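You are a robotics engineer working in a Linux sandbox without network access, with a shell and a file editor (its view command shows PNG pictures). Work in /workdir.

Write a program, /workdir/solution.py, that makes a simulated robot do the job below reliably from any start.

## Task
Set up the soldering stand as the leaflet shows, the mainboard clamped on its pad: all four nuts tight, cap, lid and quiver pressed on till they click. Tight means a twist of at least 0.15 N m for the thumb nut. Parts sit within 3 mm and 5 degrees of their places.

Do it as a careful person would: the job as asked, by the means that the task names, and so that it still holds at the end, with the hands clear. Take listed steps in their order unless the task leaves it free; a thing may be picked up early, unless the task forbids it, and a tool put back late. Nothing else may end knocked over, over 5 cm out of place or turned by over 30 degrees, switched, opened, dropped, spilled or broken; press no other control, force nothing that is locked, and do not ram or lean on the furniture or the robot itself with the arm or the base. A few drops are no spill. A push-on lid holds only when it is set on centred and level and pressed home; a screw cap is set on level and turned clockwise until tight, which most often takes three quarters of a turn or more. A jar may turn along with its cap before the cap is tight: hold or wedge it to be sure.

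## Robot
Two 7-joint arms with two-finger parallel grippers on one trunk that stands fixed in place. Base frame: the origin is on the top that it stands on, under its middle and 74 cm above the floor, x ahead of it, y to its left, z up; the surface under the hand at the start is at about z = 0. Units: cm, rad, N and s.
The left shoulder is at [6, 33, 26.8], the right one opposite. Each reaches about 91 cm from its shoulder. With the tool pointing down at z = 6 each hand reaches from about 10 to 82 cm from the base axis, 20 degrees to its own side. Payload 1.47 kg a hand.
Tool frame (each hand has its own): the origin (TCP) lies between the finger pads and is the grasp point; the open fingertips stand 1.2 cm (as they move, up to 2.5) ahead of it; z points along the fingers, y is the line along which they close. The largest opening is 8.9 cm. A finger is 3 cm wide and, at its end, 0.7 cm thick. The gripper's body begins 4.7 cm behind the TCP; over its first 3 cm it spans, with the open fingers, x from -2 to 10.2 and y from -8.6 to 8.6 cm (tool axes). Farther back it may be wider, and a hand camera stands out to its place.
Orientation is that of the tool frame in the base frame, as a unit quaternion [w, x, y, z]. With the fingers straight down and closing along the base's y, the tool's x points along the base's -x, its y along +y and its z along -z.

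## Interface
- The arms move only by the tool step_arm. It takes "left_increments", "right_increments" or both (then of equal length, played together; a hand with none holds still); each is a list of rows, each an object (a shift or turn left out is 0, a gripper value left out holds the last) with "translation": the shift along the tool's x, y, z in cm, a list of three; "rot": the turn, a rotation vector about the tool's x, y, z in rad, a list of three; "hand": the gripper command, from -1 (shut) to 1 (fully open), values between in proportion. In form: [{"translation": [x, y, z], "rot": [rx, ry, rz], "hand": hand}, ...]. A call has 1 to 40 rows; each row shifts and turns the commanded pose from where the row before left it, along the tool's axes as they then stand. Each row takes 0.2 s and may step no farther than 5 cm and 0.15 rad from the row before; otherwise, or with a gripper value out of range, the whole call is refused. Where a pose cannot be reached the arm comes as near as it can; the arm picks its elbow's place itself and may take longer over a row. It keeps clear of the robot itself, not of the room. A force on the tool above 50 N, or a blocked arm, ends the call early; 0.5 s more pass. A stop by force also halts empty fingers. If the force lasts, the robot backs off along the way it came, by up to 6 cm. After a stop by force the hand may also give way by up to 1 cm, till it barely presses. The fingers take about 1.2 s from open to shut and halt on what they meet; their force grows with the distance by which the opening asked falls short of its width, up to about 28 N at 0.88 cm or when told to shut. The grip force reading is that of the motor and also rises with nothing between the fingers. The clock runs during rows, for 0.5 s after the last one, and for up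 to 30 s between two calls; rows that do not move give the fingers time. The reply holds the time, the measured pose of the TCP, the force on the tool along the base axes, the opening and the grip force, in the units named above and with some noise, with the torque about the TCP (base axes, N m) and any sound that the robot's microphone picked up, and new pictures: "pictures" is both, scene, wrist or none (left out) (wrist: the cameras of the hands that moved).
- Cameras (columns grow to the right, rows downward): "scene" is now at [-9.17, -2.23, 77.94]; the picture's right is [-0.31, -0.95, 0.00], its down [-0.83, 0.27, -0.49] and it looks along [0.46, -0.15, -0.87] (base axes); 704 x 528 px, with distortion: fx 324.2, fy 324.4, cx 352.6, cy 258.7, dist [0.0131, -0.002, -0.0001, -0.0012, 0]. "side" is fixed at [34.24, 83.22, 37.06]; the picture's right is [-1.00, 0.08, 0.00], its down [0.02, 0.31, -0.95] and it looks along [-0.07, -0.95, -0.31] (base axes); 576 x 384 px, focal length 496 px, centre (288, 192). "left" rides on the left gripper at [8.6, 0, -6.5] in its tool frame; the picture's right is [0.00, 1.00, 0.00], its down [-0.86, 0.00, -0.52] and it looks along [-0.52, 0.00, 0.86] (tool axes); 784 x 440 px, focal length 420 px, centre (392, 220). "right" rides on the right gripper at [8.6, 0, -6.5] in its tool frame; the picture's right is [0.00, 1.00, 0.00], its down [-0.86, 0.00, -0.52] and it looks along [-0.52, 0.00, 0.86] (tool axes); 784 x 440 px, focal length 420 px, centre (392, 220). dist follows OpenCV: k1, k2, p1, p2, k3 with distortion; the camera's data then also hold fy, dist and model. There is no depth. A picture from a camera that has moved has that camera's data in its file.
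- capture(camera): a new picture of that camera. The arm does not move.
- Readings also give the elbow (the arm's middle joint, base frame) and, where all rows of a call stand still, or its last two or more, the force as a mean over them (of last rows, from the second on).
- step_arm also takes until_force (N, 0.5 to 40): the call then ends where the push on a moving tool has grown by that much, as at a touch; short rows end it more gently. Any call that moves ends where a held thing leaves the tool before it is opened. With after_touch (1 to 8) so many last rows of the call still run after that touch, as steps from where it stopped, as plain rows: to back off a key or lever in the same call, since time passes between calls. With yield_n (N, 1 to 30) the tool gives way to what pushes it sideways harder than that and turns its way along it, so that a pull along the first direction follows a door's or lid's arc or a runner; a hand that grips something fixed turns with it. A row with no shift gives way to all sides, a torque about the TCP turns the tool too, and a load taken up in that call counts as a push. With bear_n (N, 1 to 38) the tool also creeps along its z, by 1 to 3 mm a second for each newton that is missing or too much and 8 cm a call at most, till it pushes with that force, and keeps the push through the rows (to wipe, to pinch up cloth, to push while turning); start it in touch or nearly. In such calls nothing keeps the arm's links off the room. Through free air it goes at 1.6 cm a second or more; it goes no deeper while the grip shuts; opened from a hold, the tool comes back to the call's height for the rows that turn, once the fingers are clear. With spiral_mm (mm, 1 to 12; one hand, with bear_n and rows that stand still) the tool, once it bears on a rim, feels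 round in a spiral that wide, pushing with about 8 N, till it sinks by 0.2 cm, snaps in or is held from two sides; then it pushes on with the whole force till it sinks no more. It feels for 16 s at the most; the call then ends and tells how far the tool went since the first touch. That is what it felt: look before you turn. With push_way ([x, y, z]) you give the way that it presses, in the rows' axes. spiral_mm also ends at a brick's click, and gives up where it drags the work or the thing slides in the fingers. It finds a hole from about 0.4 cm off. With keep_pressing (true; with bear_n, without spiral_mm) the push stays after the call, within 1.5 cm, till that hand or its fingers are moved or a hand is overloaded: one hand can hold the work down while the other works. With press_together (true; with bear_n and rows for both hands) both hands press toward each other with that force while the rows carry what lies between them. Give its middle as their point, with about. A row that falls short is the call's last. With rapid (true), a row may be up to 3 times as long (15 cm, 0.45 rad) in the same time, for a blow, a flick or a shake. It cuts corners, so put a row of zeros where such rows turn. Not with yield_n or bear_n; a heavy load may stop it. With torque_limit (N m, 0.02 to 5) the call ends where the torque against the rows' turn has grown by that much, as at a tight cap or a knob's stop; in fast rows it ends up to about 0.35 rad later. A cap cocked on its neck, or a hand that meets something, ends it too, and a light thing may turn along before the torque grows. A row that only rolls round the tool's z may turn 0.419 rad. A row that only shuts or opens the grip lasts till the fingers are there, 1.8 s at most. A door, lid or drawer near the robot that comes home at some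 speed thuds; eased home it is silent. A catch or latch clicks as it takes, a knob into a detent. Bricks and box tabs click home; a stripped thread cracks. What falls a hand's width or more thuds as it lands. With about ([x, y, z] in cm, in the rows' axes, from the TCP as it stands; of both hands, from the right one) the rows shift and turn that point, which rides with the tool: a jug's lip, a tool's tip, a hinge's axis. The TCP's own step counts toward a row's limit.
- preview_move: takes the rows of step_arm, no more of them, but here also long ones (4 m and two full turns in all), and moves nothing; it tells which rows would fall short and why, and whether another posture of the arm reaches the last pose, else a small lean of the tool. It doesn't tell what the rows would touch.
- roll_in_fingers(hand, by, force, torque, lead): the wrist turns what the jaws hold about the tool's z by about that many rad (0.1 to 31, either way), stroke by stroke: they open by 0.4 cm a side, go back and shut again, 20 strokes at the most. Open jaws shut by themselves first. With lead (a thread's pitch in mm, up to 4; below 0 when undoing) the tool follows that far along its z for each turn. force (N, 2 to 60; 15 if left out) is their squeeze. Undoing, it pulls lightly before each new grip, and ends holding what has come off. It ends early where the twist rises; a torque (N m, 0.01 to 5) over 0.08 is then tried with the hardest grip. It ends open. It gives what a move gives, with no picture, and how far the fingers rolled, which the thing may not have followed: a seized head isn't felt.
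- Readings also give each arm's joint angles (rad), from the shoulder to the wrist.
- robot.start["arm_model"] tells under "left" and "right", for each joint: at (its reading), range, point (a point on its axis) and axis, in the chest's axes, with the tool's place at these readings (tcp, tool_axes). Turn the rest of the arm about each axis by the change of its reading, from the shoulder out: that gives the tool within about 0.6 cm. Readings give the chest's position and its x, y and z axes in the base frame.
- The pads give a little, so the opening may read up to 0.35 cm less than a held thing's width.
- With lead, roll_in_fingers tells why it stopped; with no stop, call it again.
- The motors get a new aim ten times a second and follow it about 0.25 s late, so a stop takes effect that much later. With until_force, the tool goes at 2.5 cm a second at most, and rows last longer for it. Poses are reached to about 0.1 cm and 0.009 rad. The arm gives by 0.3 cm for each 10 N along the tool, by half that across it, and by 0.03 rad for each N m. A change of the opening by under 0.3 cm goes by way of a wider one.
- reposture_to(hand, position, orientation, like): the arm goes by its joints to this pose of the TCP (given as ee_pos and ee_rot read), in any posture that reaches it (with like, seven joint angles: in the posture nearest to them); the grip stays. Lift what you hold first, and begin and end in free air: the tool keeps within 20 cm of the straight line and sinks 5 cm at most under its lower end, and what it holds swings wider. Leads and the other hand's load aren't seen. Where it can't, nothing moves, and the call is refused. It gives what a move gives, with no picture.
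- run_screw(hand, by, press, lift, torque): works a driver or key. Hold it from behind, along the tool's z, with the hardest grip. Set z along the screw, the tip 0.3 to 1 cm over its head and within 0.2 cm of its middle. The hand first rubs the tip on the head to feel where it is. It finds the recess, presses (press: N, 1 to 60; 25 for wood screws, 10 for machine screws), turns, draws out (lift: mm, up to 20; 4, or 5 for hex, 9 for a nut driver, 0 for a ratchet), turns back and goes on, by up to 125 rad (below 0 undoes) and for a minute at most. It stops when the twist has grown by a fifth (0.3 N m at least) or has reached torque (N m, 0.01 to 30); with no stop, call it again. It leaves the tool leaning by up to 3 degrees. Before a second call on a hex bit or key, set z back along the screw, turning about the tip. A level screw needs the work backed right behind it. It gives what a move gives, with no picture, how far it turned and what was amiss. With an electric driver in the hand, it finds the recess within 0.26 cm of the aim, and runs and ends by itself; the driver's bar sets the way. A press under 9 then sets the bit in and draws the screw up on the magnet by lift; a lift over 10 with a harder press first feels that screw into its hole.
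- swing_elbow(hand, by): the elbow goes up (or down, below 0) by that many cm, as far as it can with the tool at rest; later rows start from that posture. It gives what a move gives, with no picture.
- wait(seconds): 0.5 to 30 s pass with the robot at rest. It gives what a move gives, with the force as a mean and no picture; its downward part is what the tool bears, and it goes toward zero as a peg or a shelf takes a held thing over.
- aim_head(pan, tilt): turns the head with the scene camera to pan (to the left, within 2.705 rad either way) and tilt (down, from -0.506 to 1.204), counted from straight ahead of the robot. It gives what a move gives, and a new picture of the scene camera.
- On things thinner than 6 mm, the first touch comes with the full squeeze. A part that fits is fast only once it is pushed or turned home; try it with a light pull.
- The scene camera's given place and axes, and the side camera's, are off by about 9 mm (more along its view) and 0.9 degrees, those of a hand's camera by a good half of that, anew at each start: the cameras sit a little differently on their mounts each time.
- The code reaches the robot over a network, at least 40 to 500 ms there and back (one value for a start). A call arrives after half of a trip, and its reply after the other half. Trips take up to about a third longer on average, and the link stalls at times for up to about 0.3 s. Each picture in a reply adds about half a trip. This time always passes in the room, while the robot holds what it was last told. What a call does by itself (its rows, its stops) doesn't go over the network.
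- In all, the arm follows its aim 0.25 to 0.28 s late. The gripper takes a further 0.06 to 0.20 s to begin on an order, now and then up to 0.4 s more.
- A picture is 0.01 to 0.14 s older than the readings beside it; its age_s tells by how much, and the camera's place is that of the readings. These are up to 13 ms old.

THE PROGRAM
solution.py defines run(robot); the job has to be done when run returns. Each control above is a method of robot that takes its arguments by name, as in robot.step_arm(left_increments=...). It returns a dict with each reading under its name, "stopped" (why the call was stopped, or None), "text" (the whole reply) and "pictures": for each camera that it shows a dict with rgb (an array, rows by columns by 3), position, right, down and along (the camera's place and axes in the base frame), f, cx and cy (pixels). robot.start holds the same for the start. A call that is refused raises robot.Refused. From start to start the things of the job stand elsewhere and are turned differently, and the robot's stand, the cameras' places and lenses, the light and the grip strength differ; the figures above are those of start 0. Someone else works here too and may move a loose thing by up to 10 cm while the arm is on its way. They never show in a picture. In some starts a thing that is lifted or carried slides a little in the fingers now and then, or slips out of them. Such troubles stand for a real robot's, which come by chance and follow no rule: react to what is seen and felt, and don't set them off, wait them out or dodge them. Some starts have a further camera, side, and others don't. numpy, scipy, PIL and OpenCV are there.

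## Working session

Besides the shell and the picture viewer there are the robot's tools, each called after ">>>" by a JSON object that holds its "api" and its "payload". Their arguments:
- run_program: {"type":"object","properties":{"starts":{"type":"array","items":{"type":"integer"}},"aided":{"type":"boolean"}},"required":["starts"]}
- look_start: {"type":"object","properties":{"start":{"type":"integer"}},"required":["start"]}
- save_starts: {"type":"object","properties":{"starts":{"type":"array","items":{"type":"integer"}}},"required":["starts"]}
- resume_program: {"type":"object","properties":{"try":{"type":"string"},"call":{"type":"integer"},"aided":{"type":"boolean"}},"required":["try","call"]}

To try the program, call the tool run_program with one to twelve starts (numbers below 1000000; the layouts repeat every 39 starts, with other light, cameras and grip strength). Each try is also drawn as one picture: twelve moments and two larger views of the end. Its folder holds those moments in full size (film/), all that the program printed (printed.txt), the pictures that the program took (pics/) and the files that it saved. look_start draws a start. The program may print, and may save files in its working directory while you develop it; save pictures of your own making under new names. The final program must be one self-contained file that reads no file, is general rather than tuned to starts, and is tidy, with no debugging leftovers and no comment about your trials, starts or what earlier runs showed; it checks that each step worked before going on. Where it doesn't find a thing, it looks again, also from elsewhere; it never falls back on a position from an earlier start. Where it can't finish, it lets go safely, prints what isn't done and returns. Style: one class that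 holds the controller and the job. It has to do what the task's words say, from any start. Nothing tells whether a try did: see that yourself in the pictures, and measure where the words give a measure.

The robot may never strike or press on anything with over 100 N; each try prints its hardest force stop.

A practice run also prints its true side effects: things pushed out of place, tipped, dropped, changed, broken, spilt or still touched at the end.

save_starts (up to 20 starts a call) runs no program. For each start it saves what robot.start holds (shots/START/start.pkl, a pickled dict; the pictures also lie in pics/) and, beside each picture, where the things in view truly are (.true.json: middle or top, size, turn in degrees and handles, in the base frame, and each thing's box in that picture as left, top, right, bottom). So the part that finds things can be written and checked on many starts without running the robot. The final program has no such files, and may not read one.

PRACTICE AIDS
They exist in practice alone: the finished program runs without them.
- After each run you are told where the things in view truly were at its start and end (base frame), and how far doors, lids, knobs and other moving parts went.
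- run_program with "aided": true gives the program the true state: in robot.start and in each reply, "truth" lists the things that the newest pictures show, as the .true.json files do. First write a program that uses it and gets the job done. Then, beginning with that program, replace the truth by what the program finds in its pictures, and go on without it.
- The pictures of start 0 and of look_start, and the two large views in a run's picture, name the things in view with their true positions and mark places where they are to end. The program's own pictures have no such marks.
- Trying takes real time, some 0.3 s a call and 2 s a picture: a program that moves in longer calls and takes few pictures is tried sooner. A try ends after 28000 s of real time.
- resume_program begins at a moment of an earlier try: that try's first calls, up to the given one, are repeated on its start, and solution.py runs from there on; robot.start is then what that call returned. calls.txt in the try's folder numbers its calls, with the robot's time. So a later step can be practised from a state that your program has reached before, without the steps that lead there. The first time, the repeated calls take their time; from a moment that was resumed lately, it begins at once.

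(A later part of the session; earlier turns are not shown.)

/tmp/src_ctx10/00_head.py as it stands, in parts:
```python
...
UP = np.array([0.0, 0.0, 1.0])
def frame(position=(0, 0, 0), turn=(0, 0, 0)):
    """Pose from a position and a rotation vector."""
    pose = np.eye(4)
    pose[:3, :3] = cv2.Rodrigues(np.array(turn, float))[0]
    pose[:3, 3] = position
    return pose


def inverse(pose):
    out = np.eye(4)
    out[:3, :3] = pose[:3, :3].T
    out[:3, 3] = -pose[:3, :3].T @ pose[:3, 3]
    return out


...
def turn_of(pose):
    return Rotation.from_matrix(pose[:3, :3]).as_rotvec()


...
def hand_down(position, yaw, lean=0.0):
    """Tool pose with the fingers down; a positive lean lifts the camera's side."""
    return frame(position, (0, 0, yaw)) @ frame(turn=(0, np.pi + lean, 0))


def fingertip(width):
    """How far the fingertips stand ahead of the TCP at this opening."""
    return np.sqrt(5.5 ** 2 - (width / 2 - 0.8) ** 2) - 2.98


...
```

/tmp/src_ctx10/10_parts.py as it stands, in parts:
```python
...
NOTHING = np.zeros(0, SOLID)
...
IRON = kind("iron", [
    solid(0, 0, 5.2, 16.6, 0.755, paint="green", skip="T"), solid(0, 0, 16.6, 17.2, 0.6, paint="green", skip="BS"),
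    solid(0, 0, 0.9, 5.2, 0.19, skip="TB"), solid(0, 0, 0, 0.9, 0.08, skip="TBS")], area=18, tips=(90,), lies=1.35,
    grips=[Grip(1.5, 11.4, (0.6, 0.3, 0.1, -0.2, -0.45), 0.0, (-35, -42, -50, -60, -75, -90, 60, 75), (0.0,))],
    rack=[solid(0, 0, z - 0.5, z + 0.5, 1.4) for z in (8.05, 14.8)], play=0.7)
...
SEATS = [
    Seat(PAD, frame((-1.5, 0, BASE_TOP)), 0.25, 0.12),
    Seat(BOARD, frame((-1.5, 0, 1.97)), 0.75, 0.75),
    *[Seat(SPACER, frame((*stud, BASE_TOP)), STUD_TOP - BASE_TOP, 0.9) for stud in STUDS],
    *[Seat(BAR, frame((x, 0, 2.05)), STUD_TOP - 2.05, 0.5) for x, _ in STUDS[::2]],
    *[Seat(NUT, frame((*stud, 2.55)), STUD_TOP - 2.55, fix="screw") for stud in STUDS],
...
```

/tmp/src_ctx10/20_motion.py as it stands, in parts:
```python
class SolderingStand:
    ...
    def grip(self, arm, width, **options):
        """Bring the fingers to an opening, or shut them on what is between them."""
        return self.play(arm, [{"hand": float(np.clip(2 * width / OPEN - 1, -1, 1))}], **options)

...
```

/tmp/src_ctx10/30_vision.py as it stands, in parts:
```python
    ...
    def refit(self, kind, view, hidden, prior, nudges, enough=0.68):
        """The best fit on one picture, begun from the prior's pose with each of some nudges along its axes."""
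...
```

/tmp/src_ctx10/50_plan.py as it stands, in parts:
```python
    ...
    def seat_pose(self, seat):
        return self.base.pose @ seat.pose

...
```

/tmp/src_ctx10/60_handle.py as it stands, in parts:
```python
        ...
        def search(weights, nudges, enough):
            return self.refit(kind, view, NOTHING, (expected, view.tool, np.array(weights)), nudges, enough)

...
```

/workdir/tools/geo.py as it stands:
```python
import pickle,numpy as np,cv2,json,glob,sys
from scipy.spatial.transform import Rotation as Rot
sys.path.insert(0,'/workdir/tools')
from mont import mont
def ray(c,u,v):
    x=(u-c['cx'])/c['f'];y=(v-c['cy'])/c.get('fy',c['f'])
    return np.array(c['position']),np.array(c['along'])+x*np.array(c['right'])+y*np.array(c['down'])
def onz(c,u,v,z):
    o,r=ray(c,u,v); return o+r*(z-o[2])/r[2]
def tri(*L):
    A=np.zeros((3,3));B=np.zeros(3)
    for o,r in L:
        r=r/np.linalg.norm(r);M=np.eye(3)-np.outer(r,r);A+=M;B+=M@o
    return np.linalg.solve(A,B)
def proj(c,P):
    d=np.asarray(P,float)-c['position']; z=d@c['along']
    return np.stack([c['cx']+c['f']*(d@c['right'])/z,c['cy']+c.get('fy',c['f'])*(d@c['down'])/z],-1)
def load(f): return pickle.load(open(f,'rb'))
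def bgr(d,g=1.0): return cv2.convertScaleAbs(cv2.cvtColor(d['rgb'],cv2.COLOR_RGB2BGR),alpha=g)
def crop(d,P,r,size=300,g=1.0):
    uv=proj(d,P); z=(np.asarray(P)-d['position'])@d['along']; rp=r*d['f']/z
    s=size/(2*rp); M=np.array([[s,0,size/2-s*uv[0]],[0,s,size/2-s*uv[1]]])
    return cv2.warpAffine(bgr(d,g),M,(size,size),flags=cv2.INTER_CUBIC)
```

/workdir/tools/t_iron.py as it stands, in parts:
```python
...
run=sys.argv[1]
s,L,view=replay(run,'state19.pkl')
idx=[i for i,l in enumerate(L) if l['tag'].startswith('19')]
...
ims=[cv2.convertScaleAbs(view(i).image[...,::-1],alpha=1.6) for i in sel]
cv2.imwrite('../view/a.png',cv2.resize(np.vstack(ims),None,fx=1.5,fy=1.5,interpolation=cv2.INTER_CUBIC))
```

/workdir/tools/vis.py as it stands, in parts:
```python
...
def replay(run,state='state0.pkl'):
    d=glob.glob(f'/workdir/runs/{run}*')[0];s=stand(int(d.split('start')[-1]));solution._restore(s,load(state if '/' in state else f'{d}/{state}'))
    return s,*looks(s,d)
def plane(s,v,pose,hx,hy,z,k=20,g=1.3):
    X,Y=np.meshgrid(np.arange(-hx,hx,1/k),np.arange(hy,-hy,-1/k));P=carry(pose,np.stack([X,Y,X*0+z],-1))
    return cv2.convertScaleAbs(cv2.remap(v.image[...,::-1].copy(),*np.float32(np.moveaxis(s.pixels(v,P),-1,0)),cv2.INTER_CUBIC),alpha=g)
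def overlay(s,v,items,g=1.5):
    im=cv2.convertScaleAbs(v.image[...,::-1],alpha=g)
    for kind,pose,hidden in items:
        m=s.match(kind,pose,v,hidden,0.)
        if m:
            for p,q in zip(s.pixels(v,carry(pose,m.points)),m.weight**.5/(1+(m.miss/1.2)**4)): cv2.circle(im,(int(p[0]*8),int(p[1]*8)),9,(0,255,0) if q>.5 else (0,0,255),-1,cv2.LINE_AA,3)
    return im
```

```bash
cd /workdir; for n in 160 172; do echo "## $n"; awk '/===== 19/{f=1} f' runs/020_start$n/printed.txt | grep -v "^ *$" | cut -c1-130 | awk '/pop/{print; exit} {print}' | head -60; done; cd tools; cat > t_tube.py <<'E'
from vis import *
ims=[]
for n in (173,165,160,172):
    s,L,view=replay(f'020_start{n}','state19.pkl')
    i=[i for i,l in enumerate(L) if l['tag']=='tube']
    if not i: continue
    v=view(i[0]);tube=s.seat_pose(SEATS[19])
    im=plane(s,v,tube,1.6,1.6,5.35,k=110,g=1.5)
    for r in (.3,.57,.95):
        for a in np.linspace(0,6.28,12,endpoint=False): cv2.circle(im,(int(176+110*r*np.cos(a)),int(176+110*r*np.sin(a))),1,(255,0,255),-1)
    ims.append(im)
cv2.imwrite('../view/a.png',np.hstack(ims))
E
python3 t_tube.py
```

```text
## 160
188.2 #69 ===== 19 iron
208.3 #77 locate base [ 29.83 -27.34   0.07] 0 0.89
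221.9 #81 locate iron [ 40.32 -62.3    2.12] 90 0.75
221.9 #81 plan iron right direct 2.1 [8.73 0.   9.25] lean 50 slants [40, 25] to [ 32.2 -39.8   2.9] 25 
232.4 #84 follow iron [-0.04  0.03 -0.  ] 0.002 0.78
240.2 #87 hold iron [ 0.38 -0.    2.15] change [ 0.02 -0.   -0.  ] [-0.001  0.     0.002] 0.76
249.8 #91 hold iron [ 0.38 -0.    2.22] change [-0.    0.    0.07] [ 0.    -0.002 -0.   ] 0.73
249.8 #91 follow base [ 0.01 -0.   -0.  ] 0.001 0.58
253.6 #92 P in [0.  0.  6.1] tip [ 0.08 -0.15  6.11] F [ 0.9  0.3 -0.5] T [ 0.013 -0.026  0.012] 
255.9 #93 P in [0.   0.   5.85] tip [ 0.03 -0.1   5.94] F [ 0.2 -0.4 -0.8] T [ 0.029  0.012 -0.005] 
258.3 #94 P in [0.  0.  5.6] tip [ 0.06 -0.13  5.71] F [-0.6  0.5 -0.7] T [-0.03  -0.015 -0.026] 
260.8 #95 P in [0.   0.   5.35] tip [ 0.13 -0.06  5.44] F [-0.6 -0.3  0.8] T [0.01  0.009 0.018] 
263.1 #96 P in [0.  0.  5.1] tip [ 0.1  -0.09  5.33] F [ 0.1 -0.3 -0.2] T [-0.023  0.013 -0.039] 
265.5 #97 P in [0.   0.   4.85] tip [ 0.09 -0.02  5.  ] F [-0.5 -0.3 -0.1] T [-0.033  0.016 -0.03 ] 
267.9 #98 P in [0.  0.  4.6] tip [-0.01 -0.09  4.8 ] F [ 0.2  0.3 -0.4] T [ 0.028  0.012 -0.028] 
270.2 #99 P in [0.   0.   4.35] tip [ 0.02 -0.06  4.51] F [ 0.3 -0.9 -0.1] T [ 0.022 -0.025 -0.01 ] 
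272.6 #100 P in [0.  0.  4.1] tip [ 0.04 -0.1   4.35] F [ 0.2  0.5 -1.3] T [-0.     0.004  0.009] 
275.1 #101 P in [0.   0.   3.85] tip [ 0.06 -0.12  4.15] F [-0.2 -0.3 -0.8] T [ 0.009  0.006 -0.014] 
277.5 #102 P in [0.  0.  3.6] tip [ 0.01 -0.07  3.89] F [ 0.2  0.1 -0.9] T [-0.011  0.025  0.032] 
279.9 #103 P in [0.   0.   3.35] tip [ 0.04 -0.1   3.59] F [-0.3 -0.7 -0.9] T [-0.039 -0.004  0.024] 
282.4 #104 P in [0.  0.  3.1] tip [ 0.09 -0.07  3.3 ] F [-0.   0.1  0.3] T [ 0.016  0.038 -0.018] 
284.8 #105 P in [0.   0.   2.85] tip [ 0.11 -0.11  3.1 ] F [-0.5  0.6  0.3] T [ 0.018  0.02  -0.009] 
287.1 #106 P in [0.  0.  2.6] tip [ 0.11 -0.1   2.92] F [-2.2 -0.9 -0.1] T [-0.008  0.085 -0.029] 
289.5 #107 P in [0.   0.   2.35] tip [ 0.1  -0.04  2.62] F [ 0.1 -0.8  0.8] T [-0.009 -0.014 -0.004] 
291.9 #108 P in [0.  0.  2.1] tip [ 0.11 -0.04  2.46] F [ 0.  -0.5 -0.9] T [-0.047 -0.031  0.015] 
294.2 #109 P in [0.   0.   1.85] tip [ 0.01 -0.09  2.22] F [ 0.1  0.3 -0.9] T [-0.032  0.011 -0.016] 
296.6 #110 P in [0.  0.  1.6] tip [ 0.07 -0.09  1.94] F [ 0.1 -0.7 -0. ] T [-0.021 -0.001 -0.022] 
299.0 #111 P in [0.   0.   1.35] tip [ 0.1  -0.07  1.76] F [ 0.2  0.3 -0.4] T [-0.032  0.016 -0.007] 
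301.6 #112 P in [0.  0.  1.1] tip [ 0.03 -0.07  1.43] F [-0.3 -0.2 -0.4] T [-0.02   0.003  0.01 ] 
304.0 #113 P in [0.   0.   0.85] tip [ 0.01 -0.11  1.31] F [ 0.4  0.4 -0.3] T [0.01  0.005 0.009] 
305.9 #114 P side [0.05 0.   0.85] tip [ 0.11 -0.09  1.26] F [ 0.3  0.2 -1.1] T [-0.019 -0.002  0.023] 
307.9 #115 P side [0.1  0.   0.85] tip [ 0.11 -0.09  1.26] F [-1.1  0.1 -0.7] T [ 0.002 -0.031 -0.019] 
309.8 #116 P side [0.15 0.   0.85] tip [ 0.1  -0.06  1.24] F [-1.5  0.6 -0.1] T [ 0.071  0.209 -0.042] 
311.9 #117 ODD step_arm go<_probe<bring_in<attempt<f None heard: pop
## 172
372.8 #162 ===== 19 iron
392.1 #171 locate base [35.84 -1.53  0.02] 1 0.8
403.9 #175 locate iron [ 45.34 -37.29   2.06] 90 0.76
403.9 #175 plan iron right direct 3.28 [-11.01   0.     4.87] lean 75 slants [15, 50] to [ 38.9 -13.8   2.9] 25 
413.2 #178 follow iron [ 0.06 -0.01  0.  ] -0.004 0.74
420.4 #181 hold iron [-0.48  0.02  2.11] change [-0.    0.02 -0.  ] [ 0.002 -0.004  0.007] 0.72
427.5 #185 hold iron [-0.48  0.03  2.11] change [-0.    0.01 -0.01] [0.    0.001 0.002] 0.73
427.5 #185 follow base [ 0.04 -0.09 -0.02] 0.002 0.7
430.6 #186 P in [0.  0.  6.1] tip [-0.02 -0.02  6.08] F [-0.7  0.2  0. ] T [ 0.008  0.046 -0.021] 
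432.6 #187 P in [0.   0.   5.85] tip [ 0.04 -0.01  5.91] F [-0.7 -0.2  0. ] T [0.    0.004 0.009] 
434.6 #188 P in [0.  0.  5.6] tip [-0.07 -0.06  5.73] F [ 0.8  0.2 -0.3] T [ 0.021 -0.022  0.021] 
436.7 #189 P in [0.   0.   5.35] tip [-0.04 -0.08  5.4 ] F [-0.   0.9 -0.1] T [0.    0.004 0.009] 
438.7 #190 P in [0.  0.  5.1] tip [ 0.01 -0.09  5.14] F [-0.2 -0.7 -0. ] T [ 0.021 -0.013  0.017] 
440.7 #191 P in [0.   0.   4.85] tip [0.06 0.01 4.82] F [-0.4  0.1 -0. ] T [-0.009 -0.01   0.027] 
442.7 #192 P in [0.  0.  4.6] tip [-0.   -0.01  4.71] F [-0.1 -0.5 -0.2] T [-0.03  -0.005 -0.009] 
444.7 #193 P in [0.   0.   4.35] tip [-0.   -0.06  4.41] F [ 0.3 -0.2 -0.5] T [0.039 0.045 0.023] 
446.7 #194 P in [0.  0.  4.1] tip [-0.08  0.01  4.2 ] F [ 0.1 -0.6 -1.1] T [-0.01  -0.005 -0.009] 
448.6 #195 P in [0.   0.   3.85] tip [-0.03 -0.01  3.93] F [ 0.  -0.8 -0.6] T [ 0.001 -0.018  0.008] 
450.6 #196 P in [0.  0.  3.6] tip [0.03 0.02 3.64] F [ 0.4  0.1 -0. ] T [0.01  0.009 0.018] 
452.6 #197 P in [0.   0.   3.35] tip [-0.02  0.09  3.48] F [ 0.4 -0.5 -1. ] T [ 0.019  0.019 -0.009] 
454.6 #198 P in [0.  0.  3.1] tip [-0.03  0.01  3.21] F [-0.7 -0.2 -1. ] T [ 0.04  -0.004  0.013] 
456.6 #199 P in [0.   0.   2.85] tip [-0.06  0.    2.94] F [ 0.3  0.3 -0.7] T [-0.01   0.004  0.009] 
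458.6 #200 P in [0.  0.  2.6] tip [-0.01 -0.02  2.7 ] F [ 0.6  0.2 -0.3] T [ 0.041 -0.017  0.008] 
460.6 #201 P in [0.   0.   2.35] tip [-0.06 -0.01  2.39] F [-0.1 -0.5 -0.5] T [-0.01  -0.009 -0.018] 
462.6 #202 P in [0.  0.  2.1] tip [-0.1   0.04  2.25] F [-0.8 -1.   0.3] T [-0.     0.009 -0.004] 
464.6 #203 P in [0.   0.   1.85] tip [-0.08  0.03  1.95] F [-0.8 -0.8 -0.3] T [ 0.04  -0.007 -0.019] 
466.5 #204 P in [0.  0.  1.6] tip [-0.01  0.02  1.72] F [ 0.6 -0.5 -0.2] T [-0.02   0.011  0.05 ] 
468.5 #205 P in [0.   0.   1.35] tip [-0.04  0.04  1.53] F [ 0.2 -0.8  0.2] T [ 0.011 -0.032  0.026] 
470.5 #206 P in [0.  0.  1.1] tip [-0.02  0.06  1.27] F [0.  0.  0.5] T [ 0.04  -0.021 -0.024] 
472.5 #207 P in [0.   0.   0.85] tip [-0.   -0.01  0.91] F [-0.1  0.  -0.9] T [ 0.02   0.001 -0.023] 
474.1 #208 P side [0.05 0.   0.85] tip [-0.01 -0.02  0.9 ] F [ 0.4 -0.4 -0. ] T [0. 0. 0.] 
475.7 #209 P side [0.1  0.   0.85] tip [0.06 0.   1.01] F [-0.   0.8  0.1] T [-0.01   0.009 -0.004] 
477.3 #210 P side [0.15 0.   0.85] tip [ 0.06 -0.    1.  ] F [-1.3  0.5 -0.3] T [ 0.047  0.082 -0.016] 
478.9 #211 ODD step_arm go<_probe<bring_in<attempt<f None heard: pop hardest press of base, trunk or arm so far: 49 N stops so far
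```

View /workdir/view/a.png

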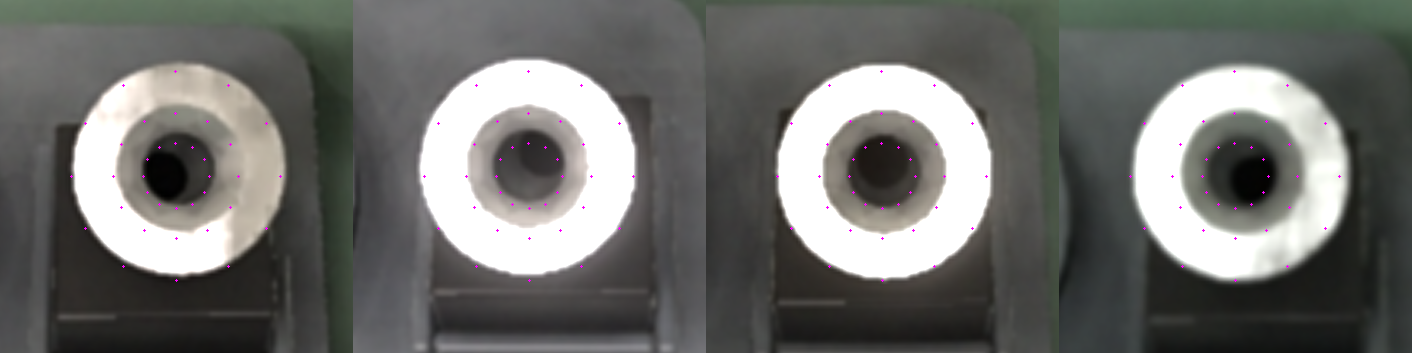

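```bash
cd /workdir; awk '/===== 18/{f=1} /===== 19/{exit} f' runs/020_start172/printed.txt | cut -c1-260 | head -50; grep -l "hardest press" runs/019*/log.txt runs/015*/log.txt; grep -m2 -B3 "hardest press" runs/020_start172/log.txt | cut -c1-330
```

```text
89.1 #53 ===== 18 quiver
123.2 #57 locate quiver [ 22.65 -34.61   0.49] 7 0.57
123.2 #57 plan quiver right direct 1.84 [ 1.13 -0.    4.52] lean 20 slants [15, 20] to [ 38.4 -13.8   1. ] 0 
129.2 #61 follow quiver [-0.08  0.01 -0.  ] 0.102 0.54
136.7 #65 hold quiver [ 0.62 -0.01  3.85] change [-0.07 -0.   -0.  ] [-0.     0.     0.097] 0.42
140.9 #66 FELL quiver [ 23.6 -35.9   0.2] from 5.2
140.9 #67 POSTURE stopped (right hand): the held thing left the tool; the commanded pose is now the measured one stopped (right hand): the held thing left the tool; the commanded pose is now the measured one q[0.34, -0.91, -0.75, 2.98, -0.47, 1.18, 0.74] LIKE[
153.8 #73 locate quiver [ 21.66 -32.73   0.85] 2 0.37
153.8 #73     quiver [ 21.9 -32.5   1.5] 79 0.65
153.8 #73     quiver [ 21.9 -32.5   1.5] 79 0.63
153.8 #73     quiver [ 21.9 -32.5   1.5] 79 0.62
153.8 #73     quiver [ 21.9 -32.5   1.5] 79 0.62
153.8 #73     quiver [ 30.4 -14.9   0.3] 0 0.5
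153.8 #73     quiver [ 30.3 -14.9   0.3] 0 0.46
153.8 #73     quiver [ 12.  -34.5   0.1] 2 0.19
167.8 #78 locate quiver [ 21.91 -32.37   1.47] 79 0.61
167.8 #78 plan quiver right detour 2.9 [ 0.58 -0.    1.96] lean 100 slants [21, 21] to [ 59.5 -49.7   1.4] 79 
177.8 #81 follow quiver [-0.05 -0.   -0.  ] -0.002 0.45
184.4 #84 hold quiver [-0.15  0.01  2.01] change [0.09 0.01 0.  ] [0.001 0.013 0.006] 0.7
187.2 #84 FELL quiver [ 21.8 -32.5   1.5] from 4.0
187.2 #85 ODD step_arm lower<lift<attempt<fill<_fil stopped in row 10 (right hand): the held thing left the tool; the commanded pose is now the measured one
197.0 #91 locate quiver [ 22.   -33.03   1.47] 80 0.62
197.0 #91 plan quiver right detour 2.34 [ 1.28 -0.    1.76] lean 100 slants [20, 20] to [ 59.8 -49.3   1.5] 80 
207.4 #94 follow quiver [-0.01 -0.1  -0.  ] 0.0 0.47
214.0 #97 hold quiver [0.49 0.01 1.9 ] change [0.04 0.01 0.  ] [-0.001  0.009 -0.022] 0.58
243.0 #111 locate quiver [ 59.76 -49.4    1.49] 80 0.68
243.0 #111 plan quiver right detour 2.84 [ 0.65 -0.    2.92] lean 30 slants [50, 30] to [ 45. -48.   0.] 0 
264.0 #115 follow quiver [-0.05  0.09 -0.  ] -0.0 0.64
267.9 #117 ODD step_arm lower<close_on<seize<attempt stopped in row 6 (right hand): the arm was blocked (forearm on something outside); the commanded pose is now the measured one the right forearm leant on something, up to 51 N hardest press of base, trunk or 
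285.5 #126 locate quiver [ 59.72 -49.41   1.43] 79 0.66
285.5 #126 plan quiver right detour 3.79 [-3.56  0.    3.07] lean 60 slants [19, 60] to [ 45. -48.   0.] 0 
306.7 #129 follow quiver [ 0.09 -0.    0.  ] 0.001 0.67
313.2 #132 hold quiver [-2.79  0.02  2.65] change [ 0.02  0.   -0.  ] [0.    0.001 0.011] 0.64
334.6 #142 POSTURE None hardest press of base, trunk or arm so far: 49 N stops so far: 1 q[-0.46, -0.06, 0.12, 2.38, 0.01, 0.82, -1.88] LIKE[-0.34, -0.06, 0.0, 2.38, 0.0, 0.82, -1.87] pos[45.1, -46.9, 14.0] other[-0.02, -0.5, 0.01, 1.65, 0.01, 2.0, 1.84]
340.4 #144 POSTURE None hardest press of base, trunk or arm so far: 49 N stops so far: 1 q[-0.53, -0.06, 0.14, 2.38, 0.01, 0.82, 1.84] LIKE[-0.39, -0.06, 0.0, 2.38, 0.0, 0.82, 1.86] pos[44.3, -49.0, 14.0] other[-0.02, -0.5, 0.01, 1.65, 0.01, 2.0, 1.84]
341.2 #145 locate quiver [ 45.07 -48.06   0.02] 0 0.7
341.2 #145 plan quiver right direct 0.31 [ 0.   -0.    4.72] lean 0 slants [0, 0] to [ 38.4 -13.8   1. ] 0 
346.6 #148 POSTURE None hardest press of base, trunk or arm so far: 49 N stops so far: 1 q[-0.53, -0.05, 0.16, 2.37, 0.01, 0.82, 2.78] LIKE[-0.37, -0.05, -0.0, 2.37, 0.0, 0.82, 2.79] pos[45.1, -48.1, 14.0] other[-0.02, -0.5, 0.01, 1.65, 0.01, 2.0, 1.84]
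347.6 #149 follow quiver [0.14 0.01 0.  ] 0.015 0.79
354.9 #153 hold quiver [-0.03  0.02  3.84] change [0.07 0.01 0.  ] [ 0.    -0.001  0.015] 0.58
361.0 #155 POSTURE None hardest press of base, trunk or arm so far: 49 N stops so far: 1 q[0.4, -0.07, 0.13, 2.56, 0.02, 0.65, 0.54] LIKE[0.53, -0.07, -0.0, 2.56, 0.0, 0.65, 0.55] pos[38.5, -13.8, 9.1] other[-0.02, -0.5, 0.01, 1.65, 0.01, 2.0, 1.84]
361.8 #156 hold quiver [-0.03  0.02  3.85] change [-0.    0.01  0.01] [ 0.    -0.002 -0.007] 0.6
361.8 #156 follow base [ 0.06  0.03 -0.01] 0.0 0.57
366.0 #158    short [ 0.01 -0.01  0.55] [-0.2, -0.5, 0.2] nd): the force on the tool changed by as muc 
367.4 #159    short [-0.   -0.    0.53] [-1.4, -0.4, -0.5] nd): the force on the tool changed by as muc 
370.0 #160    short [-0.13 -0.04  0.03] [0.1, 1.0, 1.6] nd): it sank and bears again, or is held fro snap
372.8 #162 follow quiver [-0.09 -0.03  0.  ] 0.002 0.67
runs/015_start135/log.txt
#114 t262.8 reposture_to r n0 swing<assume<approach<travel {} -> [57.36, -48.23, 14.08] F[0.7, -0.1, -0.6] w4.16 g0.1 q[-1.55, 0.37, 1.22, 2.34, -2.27, 0.37, 2.07] | None | 
#115 t264.0 step_arm r n3 approach<travel<hover_over<s {} -> [57.27, -48.23, 7.45] F[0.7, 0.4, -0.3] w4.16 g0.0 q[-1.42, 0.62, 1.1, 2.35, -2.46, 0.58, 2.12] | None | 
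#116 t266.1 step_arm r n7 lower<close_on<seize<attempt {'until_force': 4.0} -> [57.43, -48.19, 4.39] F[-0.3, -0.4, -0.3] w4.16 g0.1 q[-1.37, 0.72, 1.04, 2.34, -2.54, 0.65, 2.14] | None | the right forearm leant on something, up to 23 N
#117 t267.9 step_arm r n12 lower<close_on<seize<attempt {'until_force': 3.0} -> [57.55, -48.22, 4.32] F[0.4, -0.1, -0.4] w4.16 g0.0 q[-1.36, 0.72, 1.04, 2.34, -2.56, 0.67, 2.14] | row 6 (right hand): the arm was blocked (forearm on something outside) | the right forearm leant on something, up to 51 N / hardest press of base, tru
#118 t268.6 step_arm r n1 grip<let_go<seize<attempt<fi {} -> [57.57, -48.19, 4.32] F[1.0, -0.3, -0.2] w4.16 g0.1 q[-1.36, 0.72, 1.04, 2.34, -2.56, 0.67, 2.14] | None | the right forearm leant on something, up to 16 N / hardest press of base, trunk or arm so far: 49 N / stops so far: 1
```

```bash
cd /workdir
sed -n '/def match/,/def identify/p' src/30_vision.py
```

```text
    def match(self, kind, pose, view, hidden, reach):
        """For the model's visible edge points, the picture's edge within reach (cm) of each."""
        points, at, along, darker = self.outline(kind, pose, view, hidden)
        if len(points) == 0:
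            return None
        eye, normal = self.camera(view)[:3, 3], along[:, ::-1] * [-1, 1]
        darker = np.sign((darker * normal).sum(1))
        scale = view.focal / np.median(np.linalg.norm(carry(pose, points) - eye, axis=1))
        span = max(2.0, max(reach, 0.07) * scale)
        steps = np.arange(-int(2 * span) - 3, int(2 * span) + 4) / 2
        line = at[:, None] + steps[:, None] * normal[:, None]
        profile = sum(self.sample(view.image, line + aside * along[:, None]) for aside in (-1.5, 0, 1.5)) / 3
        change, steps = profile[:, 2:] - profile[:, :-2], steps[1:-1]
        slope = np.linalg.norm(change, axis=2) * (change.sum(2) * darker[:, None] <= 0)
        peaks = (slope[:, 1:-1] >= slope[:, 2:]) & (slope[:, 1:-1] > slope[:, :-2])
        worth = peaks * slope[:, 1:-1] ** 0.7 * np.exp(-(steps[1:-1] / span) ** 2)
        best, rows = worth.argmax(1) + 1, np.arange(len(at))
        before, top, after = (slope[rows, best + k] for k in (-1, 0, 1))
        miss = steps[best] + np.clip(0.25 * (before - after) / np.minimum(before + after - 2 * top, -1e-3), -0.5, 0.5)
        return SimpleNamespace(view=view, points=points, found=at + miss[:, None] * normal, normal=normal,
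                               miss=miss, weight=np.clip((top - 1.5) / 9, 0, 1) * (worth.max(1) > 0), span=span,
                               slack=max(1.2, 0.05 * scale))

    def adjust(self, kind, pose, matches, prior=None, calibrate=False):
        """The pose, and if asked the camera's mount, that best explain the matched edges.

        A prior is a pose to stay near, and the weights of the shifts and turns from it
        along the axes of some frame.
        """
        matches = [match for match in matches if match]
        centre, axes, weights = prior or (pose, np.eye(4), np.ones(6))
        for _ in range(4 if matches else 0):
            middle = carry(pose, kind.middle)
            normal, right = np.diag([3, 3, 3, 9, 9, 9] * 2).astype(float), np.zeros(12)
            for match in matches:
                camera, points = self.camera(match.view), carry(pose, match.points)
                local = carry(inverse(camera), points)
                miss = ((self.pixels(match.view, points) - match.found) * match.normal).sum(1)
                slant = (match.normal * local[:, :2]).sum(1) / local[:, 2]
                rate = np.c_[match.normal, -slant] * match.view.focal / local[:, 2:]
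                world = rate @ camera[:3, :3].T
                rates = np.c_[world, np.cross(points - middle, world), -rate, -np.cross(local, rate)]
                trust = match.weight ** 2 / (1 + (miss / max(0.5, match.span / 4)) ** 2)
                normal += rates.T @ (rates * trust[:, None])
                right -= rates.T @ (miss * trust)
            both = np.kron(np.eye(2), axes[:3, :3])
            stiffness = both @ np.diag(weights) @ both.T
            normal[:6, :6] += stiffness
            right[:6] += stiffness @ np.r_[carry(centre, kind.middle) - middle, turn_of(centre @ inverse(pose))]
            count = 12 if calibrate else 6
            step = np.linalg.solve(normal[:count, :count], right[:count])
            pose = frame(middle + step[:3], step[3:6]) @ shifted(pose, -middle)
            if calibrate:
                arm = matches[0].view.arm
                self.mount[arm] = self.mount[arm] @ frame(step[6:9], step[9:])
        return pose

    def fit(self, kind, pose, views, hidden=NOTHING, reaches=(0.4, 0.2, 0.1), prior=None):
        """Refine a pose on the edges; also gives the share of the model's edges that were met."""
        for reach in reaches:
            moved = self.adjust(kind, pose, [self.match(kind, pose, view, hidden, reach) for view in views], prior)
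            pose = moved if kind.fold else moved @ frame(turn=-UP * yaw_of(inverse(pose) @ moved))
        matches = [self.match(kind, pose, view, hidden, 0.0) for view in views]
        met = [match.weight ** 0.5 / (1 + (match.miss / match.slack) ** 4) for match in matches if match]
        return pose, sum(one.sum() for one in met) / (sum(len(one) for one in met) + 8)

    def refit(self, kind, view, hidden, prior, nudges, enough=0.68):
        """The best fit on one picture, begun from the prior's pose with each of some nudges along its axes."""
        expected, axes, weights = prior
        middle, best = carry(expected, kind.middle), (expected, -1.0)
        for *shift, turn in [(0, 0, 0, 0), *nudges]:
            start = frame(middle + axes[:3, :3] @ shift, axes[:3, 2] * turn) @ shifted(expected, -middle)
            pose, met = self.fit(kind, start, [view], hidden, (0.25, 0.15, 0.1, 0.07), (start, axes, weights))
            best = (pose, met) if met > best[1] + 0.03 else best
            if best[1] > enough:
                break
        return best

    def window(self, kind, view, spot, hidden):
        """The picture round a spot, in cells: their rays, colours and the ways of their edges."""
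        eye, centre = self.camera(view)[:3, 3], self.pixels(view, spot)
        cell = max(0.8, (kind.size + 0.2) * view.focal / np.linalg.norm(spot - eye) / (CELLS - 4))
        steps = np.arange(-CELLS - SLIDE, CELLS + SLIDE + 1) * cell
        grid = np.stack(np.meshgrid(steps, steps), -1) + centre
        rays = self.rays(view, grid.reshape(-1, 2))[1]
        clear = ray_hits(joined([hidden, view.fingers]), eye, rays).min(0).reshape(grid.shape[:2])
        clear[~self.inside(view, grid, 0)] = 0.0
        free = clear > np.linalg.norm(spot - eye) - 0.5
        image = self.sample(cv2.GaussianBlur(view.image, (0, 0), 0.4 * cell), grid)
        down, across = np.gradient(image, axis=(0, 1))
        ways = np.dstack([(across ** 2 - down ** 2).sum(2), 2 * (across * down).sum(2)])
        ways *= free[..., None] / (np.linalg.norm(ways, axis=2, keepdims=True) + 30 * min(cell, 3))
        colours = self.sample(view.colours, grid)
        like = np.dstack([self.likeness(colours, paint) for paint in kind.paints])
        layers = np.dstack([cv2.GaussianBlur(ways, (0, 0), 0.7), like * free[..., None]])
        return SimpleNamespace(view=view, eye=eye, centre=centre, cell=cell, clear=clear, like=like,
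                               rays=rays.reshape(*clear.shape, 3), layers=np.float32(layers))

    @staticmethod
    def render(kind, pose, eye, rays):
        """For a grid of rays: where the model is met, which paints show, and the ring round them."""
        hits = ray_hits(placed(kind.solids, pose), eye, rays.reshape(-1, 3)).reshape(-1, *rays.shape[:2])
        depth, paint = hits.min(0), kind.solids["paint"][hits.argmin(0)]
        painted = np.dstack([np.isfinite(depth) & (paint == one) for one in kind.paints])
        ring = (cv2.dilate(np.uint8(painted.any(2)), np.ones((7, 7))) > 0) & np.isinf(depth)
        return depth, painted, ring

    def overlap(self, kind, pose, windows):
        """How well the model's paint and that of the pictures cover each other."""
        common, either = 0.0, 8.0
        for window in windows:
            depth, painted, ring = self.render(kind, pose, window.eye, window.rays)
            painted &= (depth < window.clear + 0.3)[..., None]
            common += window.like[painted].sum()
            open_ring = ring & (window.clear > depth.min() if kind.name in self.fallen else np.isinf(window.clear))
            either += painted.sum() + window.like[open_ring, 0].sum()
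        return common / either

    def slide(self, kind, pose, window):
        """How well the model agrees with a window at each small shift across it."""
        _, painted, ring = self.render(kind, pose, window.eye, window.rays[SLIDE:-SLIDE, SLIDE:-SLIDE])
        pattern = np.zeros((*ring.shape, 2 + len(kind.paints)), np.float32)
        pattern[..., 2:] = 0.7 * painted / (painted.sum() + 5)
        pattern[..., 2] -= 0.5 * ring / (ring.sum() + 5)
        _, at, along, _ = self.outline(kind, pose, window.view, None)
        u, v = np.clip(np.round((at - window.centre) / window.cell).astype(int) + CELLS, 0, 2 * CELLS).T
        ways = np.c_[along[:, 1] ** 2 - along[:, 0] ** 2, -2 * along[:, 0] * along[:, 1]]
        np.add.at(pattern[..., :2], (v, u), ways / (len(ways) + 5))
        return cv2.matchTemplate(window.layers, pattern, cv2.TM_CCORR)

    def ground(self, point, solids):
        """The height of the topmost of some solids under a point, or of the bench."""
        return max(self.level, 30.0 - ray_hits(solids, np.r_[point[:2], 30.0], -UP[None]).min(initial=np.inf))

    def guesses(self, kind, windows, spot, hidden, count):
        """The most likely ways for a thing to rest near a spot."""
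        side = np.arange(-SLIDE + 2, SLIDE - 1) * (kind.size + 0.2) / (CELLS - 4)
        ground = self.ground(spot, hidden)
        floor, lies = (ground, ground) if kind.lies and 0.8 < ground < spot[2] + 0.3 else (0.0, kind.lies)
        levels = np.unique([*np.linspace(floor, floor + 1, 5), lies] if lies else [0.0])
        shifts = np.stack(np.meshgrid(side, side, levels - lies), -1).reshape(-1, 3)
        cells = [(self.pixels(one.view, spot + shifts) - one.centre) / one.cell + SLIDE for one in windows]
        unlikely = 0.04 * np.abs(shifts[:, 2])
        ranked = []
        for rest in kind.rests:
            pose = shifted(rest, (*(spot - carry(rest, kind.middle))[:2], lies))
            agreement = np.mean([self.sample(self.slide(kind, pose, window), at[None])[0]
                                 for window, at in zip(windows, cells)], axis=0) - unlikely
            ranked.append((agreement.max() - 0.05 * min(tilt_of(pose), 1.5), shifted(pose, shifts[agreement.argmax()])))
        kept = []
        for _, pose in sorted(ranked, key=lambda entry: -entry[0]):
            if len(kept) < count and all(np.linalg.norm(turn_of(pose @ inverse(other))) > 0.3 for other in kept):
                kept.append(pose)
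        return kept

    def judge(self, kind, guess, windows, hidden, close=False):
        """Fit a rough or a close guess to the windows' pictures; gives the pose and a score from 0 to 1."""
        prior = guess, np.eye(4), np.array([0, 0, 20, 30 * kind.size ** 2, 30 * kind.size ** 2, 0])
        reaches = (0.15, 0.1, 0.1) if close else (max(0.3, kind.size / 12), 0.3, 0.15, 0.1)
        pose, met = self.fit(kind, guess, [window.view for window in windows], hidden, reaches, prior)
        hull = carry(pose, kind.hull)
        lowest = hull[:, 2].min() - self.level
        afloat = max(0.0, -0.3 - lowest, min(lowest - max(kind.lies, 1.0), distance_to(hidden, hull[::3]).min()) - 0.4)
        sunk = (distance_to(hidden, carry(pose, kind.cores)) < -0.05).mean(1).max() * (kind not in TRAYS)
        doubt = 0.2 * afloat * (windows[0].view.arm in self.calibrated) + 0.6 * sunk + 0.03 * min(tilt_of(pose), 1.5)
        return pose, (met + self.overlap(kind, pose, windows)) / 2 - doubt

    def windows(self, kind, views, spot, hidden):
        """Windows on a spot in the few views that show it best."""
        around = spot + 0.5 * kind.size * np.array([(0, 0, 0), (1, 0, 0), (-1, 0, 0), (0, 1, 0), (0, -1, 0)])
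        shares = [self.visible(view, around, NOTHING).mean() for view in views]
        views = [views[k] for k in np.argsort(shares)[::-1] if shares[k] >= max(0.3, max(shares) - 0.3)]
        views = [view for view in views if view.arm == views[0].arm or len(self.calibrated) == 2]
        return [self.window(kind, view, spot, hidden) for view in views[:3]]

    @staticmethod
    def rocked(kind, pose):
        """A pose brought to the nearest rest, and from there tilted every way, as on the edge of a tray."""
        up = max((pose[:3, :3] @ rest[2, :3] for rest in kind.rests), key=lambda way: way[2])
        middle, angle = carry(pose, kind.middle), min(0.4, 0.55 / kind.size)
        level = frame(turn=unit(np.cross(up, UP)) * np.arccos(min(1.0, up[2]))) @ shifted(pose, -middle)
        return [frame(middle, turn) @ level for turn in [0 * UP, *angle * spins(6)[:, :3, 0]]]

    def identify(self, kind, views, spot, hidden, known=None):
```

```bash
cd /workdir/tools; cat > t_iron2.py <<'E'
from vis import *
import re
ims=[]
for run in ['020_start165','019_start165','020_start173','020_start160','020_start172','019_start178','019_start168']:
    s,L,view=replay(run,'state19.pkl')
    idx=[i for i,l in enumerate(L) if l['tag'].startswith('19')]
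    a=[i for i in idx if L[i]['caller']=='seize'][1]; b=[i for i in idx if L[i]['caller']=='line_up'][0]
    m=re.search(r'plan iron.*lean (\d+)',open(f'../runs/{run}/printed.txt').read())
    va,vb=view(a),view(b)
    lean=np.radians(75 if m.group(1)=='75' else -50)
    best=None
    for sg in (1,):
        hold=hand_down(UP*11.4,0,lean)@frame((0,0,0.6-fingertip(1.5)))
        pose=va.tool@inverse(hold)
        pa,met=s.refit(IRON,va,NOTHING,(pose,va.tool,np.array([1e1,2e3,1e2,1e5,1e3,1e3])),[(.3,0,0,0),(-.3,0,0,0)],.9)
    ha=inverse(va.tool)@pa
    out=[]
    for w in ([1e4,2e3,1e2,1e5,1e4,1e3],[1e2,2e3,1e1,1e5,1e1,1e3]):
        pb,mb=s.refit(IRON,vb,NOTHING,(vb.tool@ha,vb.tool,np.array(w)),[(0,0,.3,0)],.9)
        hb=inverse(vb.tool)@pb
        out.append(f"tip{((hb-ha)[:3,3]@ha[:3,:3]).round(2)} pitch {turn_of(hb@inverse(ha))[1]:.3f} met {mb:.2f}")
    print(run,'tip',ha[:3,3].round(2),round(met,2),*out,sep=' | ')
    if run in('020_start165','020_start160'):
        ims.append(np.hstack([overlay(s,va,[(IRON,pa,NOTHING)])[:,242:542],overlay(s,vb,[(IRON,vb.tool@ha,NOTHING)])[:,242:542]]))
cv2.imwrite('../view/a.png',cv2.resize(np.hstack(ims),None,fx=1.4,fy=1.4))
E
python3 t_iron2.py
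```

```text
020_start165 | tip | [-10.87  -0.03   4.81] | 0.74 | tip[ 0.07  0.03 -0.04] pitch -0.022 met 0.72 | tip[ 0.21 -0.01 -0.14] pitch -0.038 met 0.75
019_start165 | tip | [-11.04  -0.02   4.83] | 0.75 | tip[-0.03  0.01 -0.03] pitch -0.008 met 0.76 | tip[ 0.01  0.01 -0.13] pitch -0.017 met 0.78
020_start173 | tip | [-11.02   0.03   4.9 ] | 0.76 | tip[-0.06 -0.01 -0.01] pitch 0.003 met 0.77 | tip[-0.06 -0.01 -0.04] pitch 0.001 met 0.78
020_start160 | tip | [ 8.73 -0.04  9.2 ] | 0.75 | tip[ 0.07 -0.   -0.04] pitch -0.002 met 0.73 | tip[ 0.33  0.   -0.11] pitch -0.020 met 0.74
020_start172 | tip | [-10.89  -0.01   4.85] | 0.71 | tip[-0.02 -0.02 -0.01] pitch -0.002 met 0.70 | tip[-0.   -0.03 -0.13] pitch -0.011 met 0.74
019_start178 | tip | [-11.02   0.05   4.82] | 0.72 | tip[-0.03  0.02  0.  ] pitch 0.002 met 0.75 | tip[-0.04  0.02 -0.  ] pitch 0.003 met 0.75
019_start168 | tip | [8.79 0.   9.17] | 0.78 | tip[ 0.05 -0.03 -0.03] pitch -0.002 met 0.69 | tip[ 0.58 -0.05 -0.14] pitch -0.039 met 0.71
```

View /workdir/view/a.png

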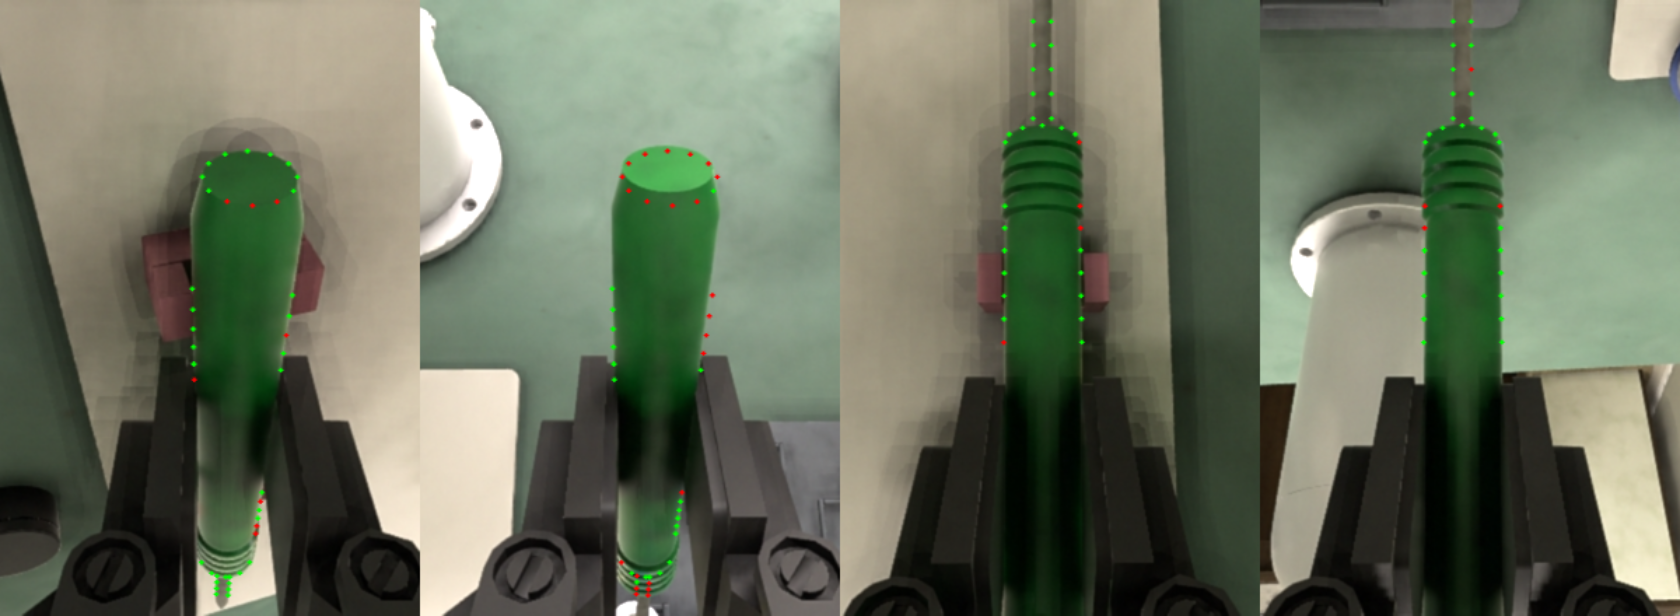

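```bash
cd /workdir; awk '/===== 8 nut/{f=1} f' runs/019_start162/printed.txt | grep -v "^ *$" | cut -c1-200 | awk 'NR<=34 || NR%9==0' | head -60; echo; grep "=====" runs/019_start173/printed.txt | tr '\n' ' '
```

```text
456.8 #219 ===== 8 nut
472.5 #226 locate nut [56.34  8.87  0.07] 0 0.91
472.5 #226 plan nut left direct 0.31 [0.   0.   2.81] lean 0 slants [0, 0] to [ 29.3 -17.8   2.6] 0 
479.7 #230 follow nut [ 0.03 -0.   -0.  ] -0.0 0.65
486.3 #233 hold nut [-0.07  0.    1.82] change [0. 0. 0.] [ 0.     0.004 -0.   ] 0.81
494.0 #238 hold nut [-0.08  0.    1.82] change [-0.  0. -0.] [ 0.     0.003 -0.   ] 0.88
494.0 #238 follow base [ 0.04 -0.04  0.01] 0.001 0.6
497.6 #240    short [0.01 0.06 0.64] [-0.6, -0.1, 0.4] d): the force on the tool changed by as much 
515.4 #241    short [ 0.12 -0.17  0.28] [-0.8, 0.0, 7.5]  
576.3 #242    rolled 19.024 [-0.03  0.08  0.12]   [ 0.4   0.76  0.88  1.79 -0.7   0.97 -2.75] 7
645.6 #243    rolled 19.024 [-0.04 -0.01 -0.18]   [ 0.38  0.8   0.93  1.78 -0.78  1.   -2.9 ] 7
665.1 #244    rolled 0.017 [-0.05 -0.02 -0.2 ] the twist at the wri  [ 0.79  0.57  0.39  1.84 -0.31  0.81 -0.13] 2
715.1 #245    rolled 7.348 [ 0.08  0.14 -0.22] the twist at the wri  [ 0.34  0.82  0.97  1.8  -0.84  1.01 -0.87] 7
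760.9 #246    rolled 5.777 [-0.11  0.02 -0.22] the twist at the wri  [ 0.65  0.63  0.58  1.82 -0.48  0.86 -0.06] 7
787.1 #247    rolled 3.578 [-0.08  0.01 -0.23] the twist at the wri  [ 0.7   0.61  0.52  1.83 -0.44  0.84 -0.11] 4
826.1 #248    rolled 6.824 [-0.06 -0.07 -0.28] the twist at the wri  [ 0.75  0.6   0.45  1.82 -0.39  0.84 -0.14] 5
852.4 #249    rolled 3.578 [-0.06  0.02 -0.2 ] the twist at the wri  [ 0.77  0.59  0.44  1.82 -0.37  0.84 -0.12] 4
904.1 #250    rolled 5.48 [-0.05  0.04 -0.19] the twist at the wri  [ 0.9   0.56  0.28  1.83 -0.24  0.81  0.59] 7
930.3 #251    rolled 4.381 [-0.07  0.14 -0.2 ] the twist at the wri  [ 0.78  0.57  0.41  1.84 -0.33  0.81 -0.08] 4
963.2 #252    rolled 3.595 [-0.06  0.19 -0.22] the twist at the wri  [ 0.77  0.57  0.41  1.85 -0.32  0.8  -0.09] 5
966.2 #254 follow nut [ 0.03 -0.02  0.  ] 0.0 0.9
966.2 #254 ===== 9 nut
978.6 #260 locate nut [47.14 14.04  0.58] 1 0.85
978.6 #260 plan nut left direct 0.31 [0.   0.   2.81] lean 0 slants [0, 0] to [ 37.3 -17.8   2.6] 0 
984.9 #263 follow nut [-0.01  0.   -0.  ] -0.0 0.72
991.4 #266 hold nut [-0.02  0.01  1.87] change [ 0.03  0.01 -0.  ] [-0.     0.004  0.   ] 0.79
998.0 #269 hold nut [-0.02  0.01  1.87] change [ 0. -0.  0.] [0.    0.001 0.   ] 0.88
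998.0 #269 follow base [-0.01 -0.04  0.  ] -0.001 0.77
1001.4 #271    short [-0.05  0.07  0.62] [0.9, 0.9, -1.3] d): the force on the tool changed by as much 
1015.1 #272    short [-0.04 -0.03  0.36] [0.8, 0.2, 1.3] d): it sank and bears again, or is held from 
1076.5 #273    rolled 18.85 [-0.06  0.01  0.08]   [ 0.37  0.81  0.81  1.67 -0.7   0.95 -2.78] 7
1135.8 #274    rolled 15.708 [-0.07  0.07 -0.21]   [ 0.34  0.83  0.84  1.67 -0.74  0.96 -2.78] 6
1171.5 #275    rolled 5.934 [ 0.01  0.09 -0.24] the twist at the wri  [ 0.5   0.73  0.62  1.68 -0.52  0.88 -1.55] 4
1207.3 #276    rolled 5.253 [-0.05  0.1  -0.26] the twist at the wri  [ 0.71  0.66  0.36  1.7  -0.29  0.83 -0.27] 4
1300.1 #278    rolled 3.508 [-0.05  0.09 -0.32] the twist at the wri  [ 0.68  0.66  0.39  1.7  -0.31  0.83 -0.36] 4
1495.3 #298 hold nut [-0.1  0.   1.9] change [ 0.03  0.   -0.  ] [ 0.     0.003 -0.   ] 0.83

108.6 #54 ===== 0 pad 232.2 #96 ===== 1 mainboard 276.1 #117 ===== 2 spacer 325.2 #139 ===== 3 spacer 376.1 #162 ===== 4 spacer 429.5 #185 ===== 5 spacer 478.8 #207 ===== 6 bar 524.0 #227 ===== 7 bar 568.4 #247 ===== 8 nut 920.2 #288 ===== 9 nut 1148.7 #314 ===== 10 nut 1493.4 #344 ===== 11 nut 2138.2 #383 ===== 12 tin 2187.5 #404 ===== 13 reel 2236.4 #424 ===== 14 cap 2293.8 #451 ===== 15 wiper 2346.0 #472 ===== 16 pot 2393.5 #494 ===== 17 lid 2449.3 #518 ===== 18 quiver 2506.7 #540 ===== 19 iron 2573.7 #564 ===== inspect 
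```

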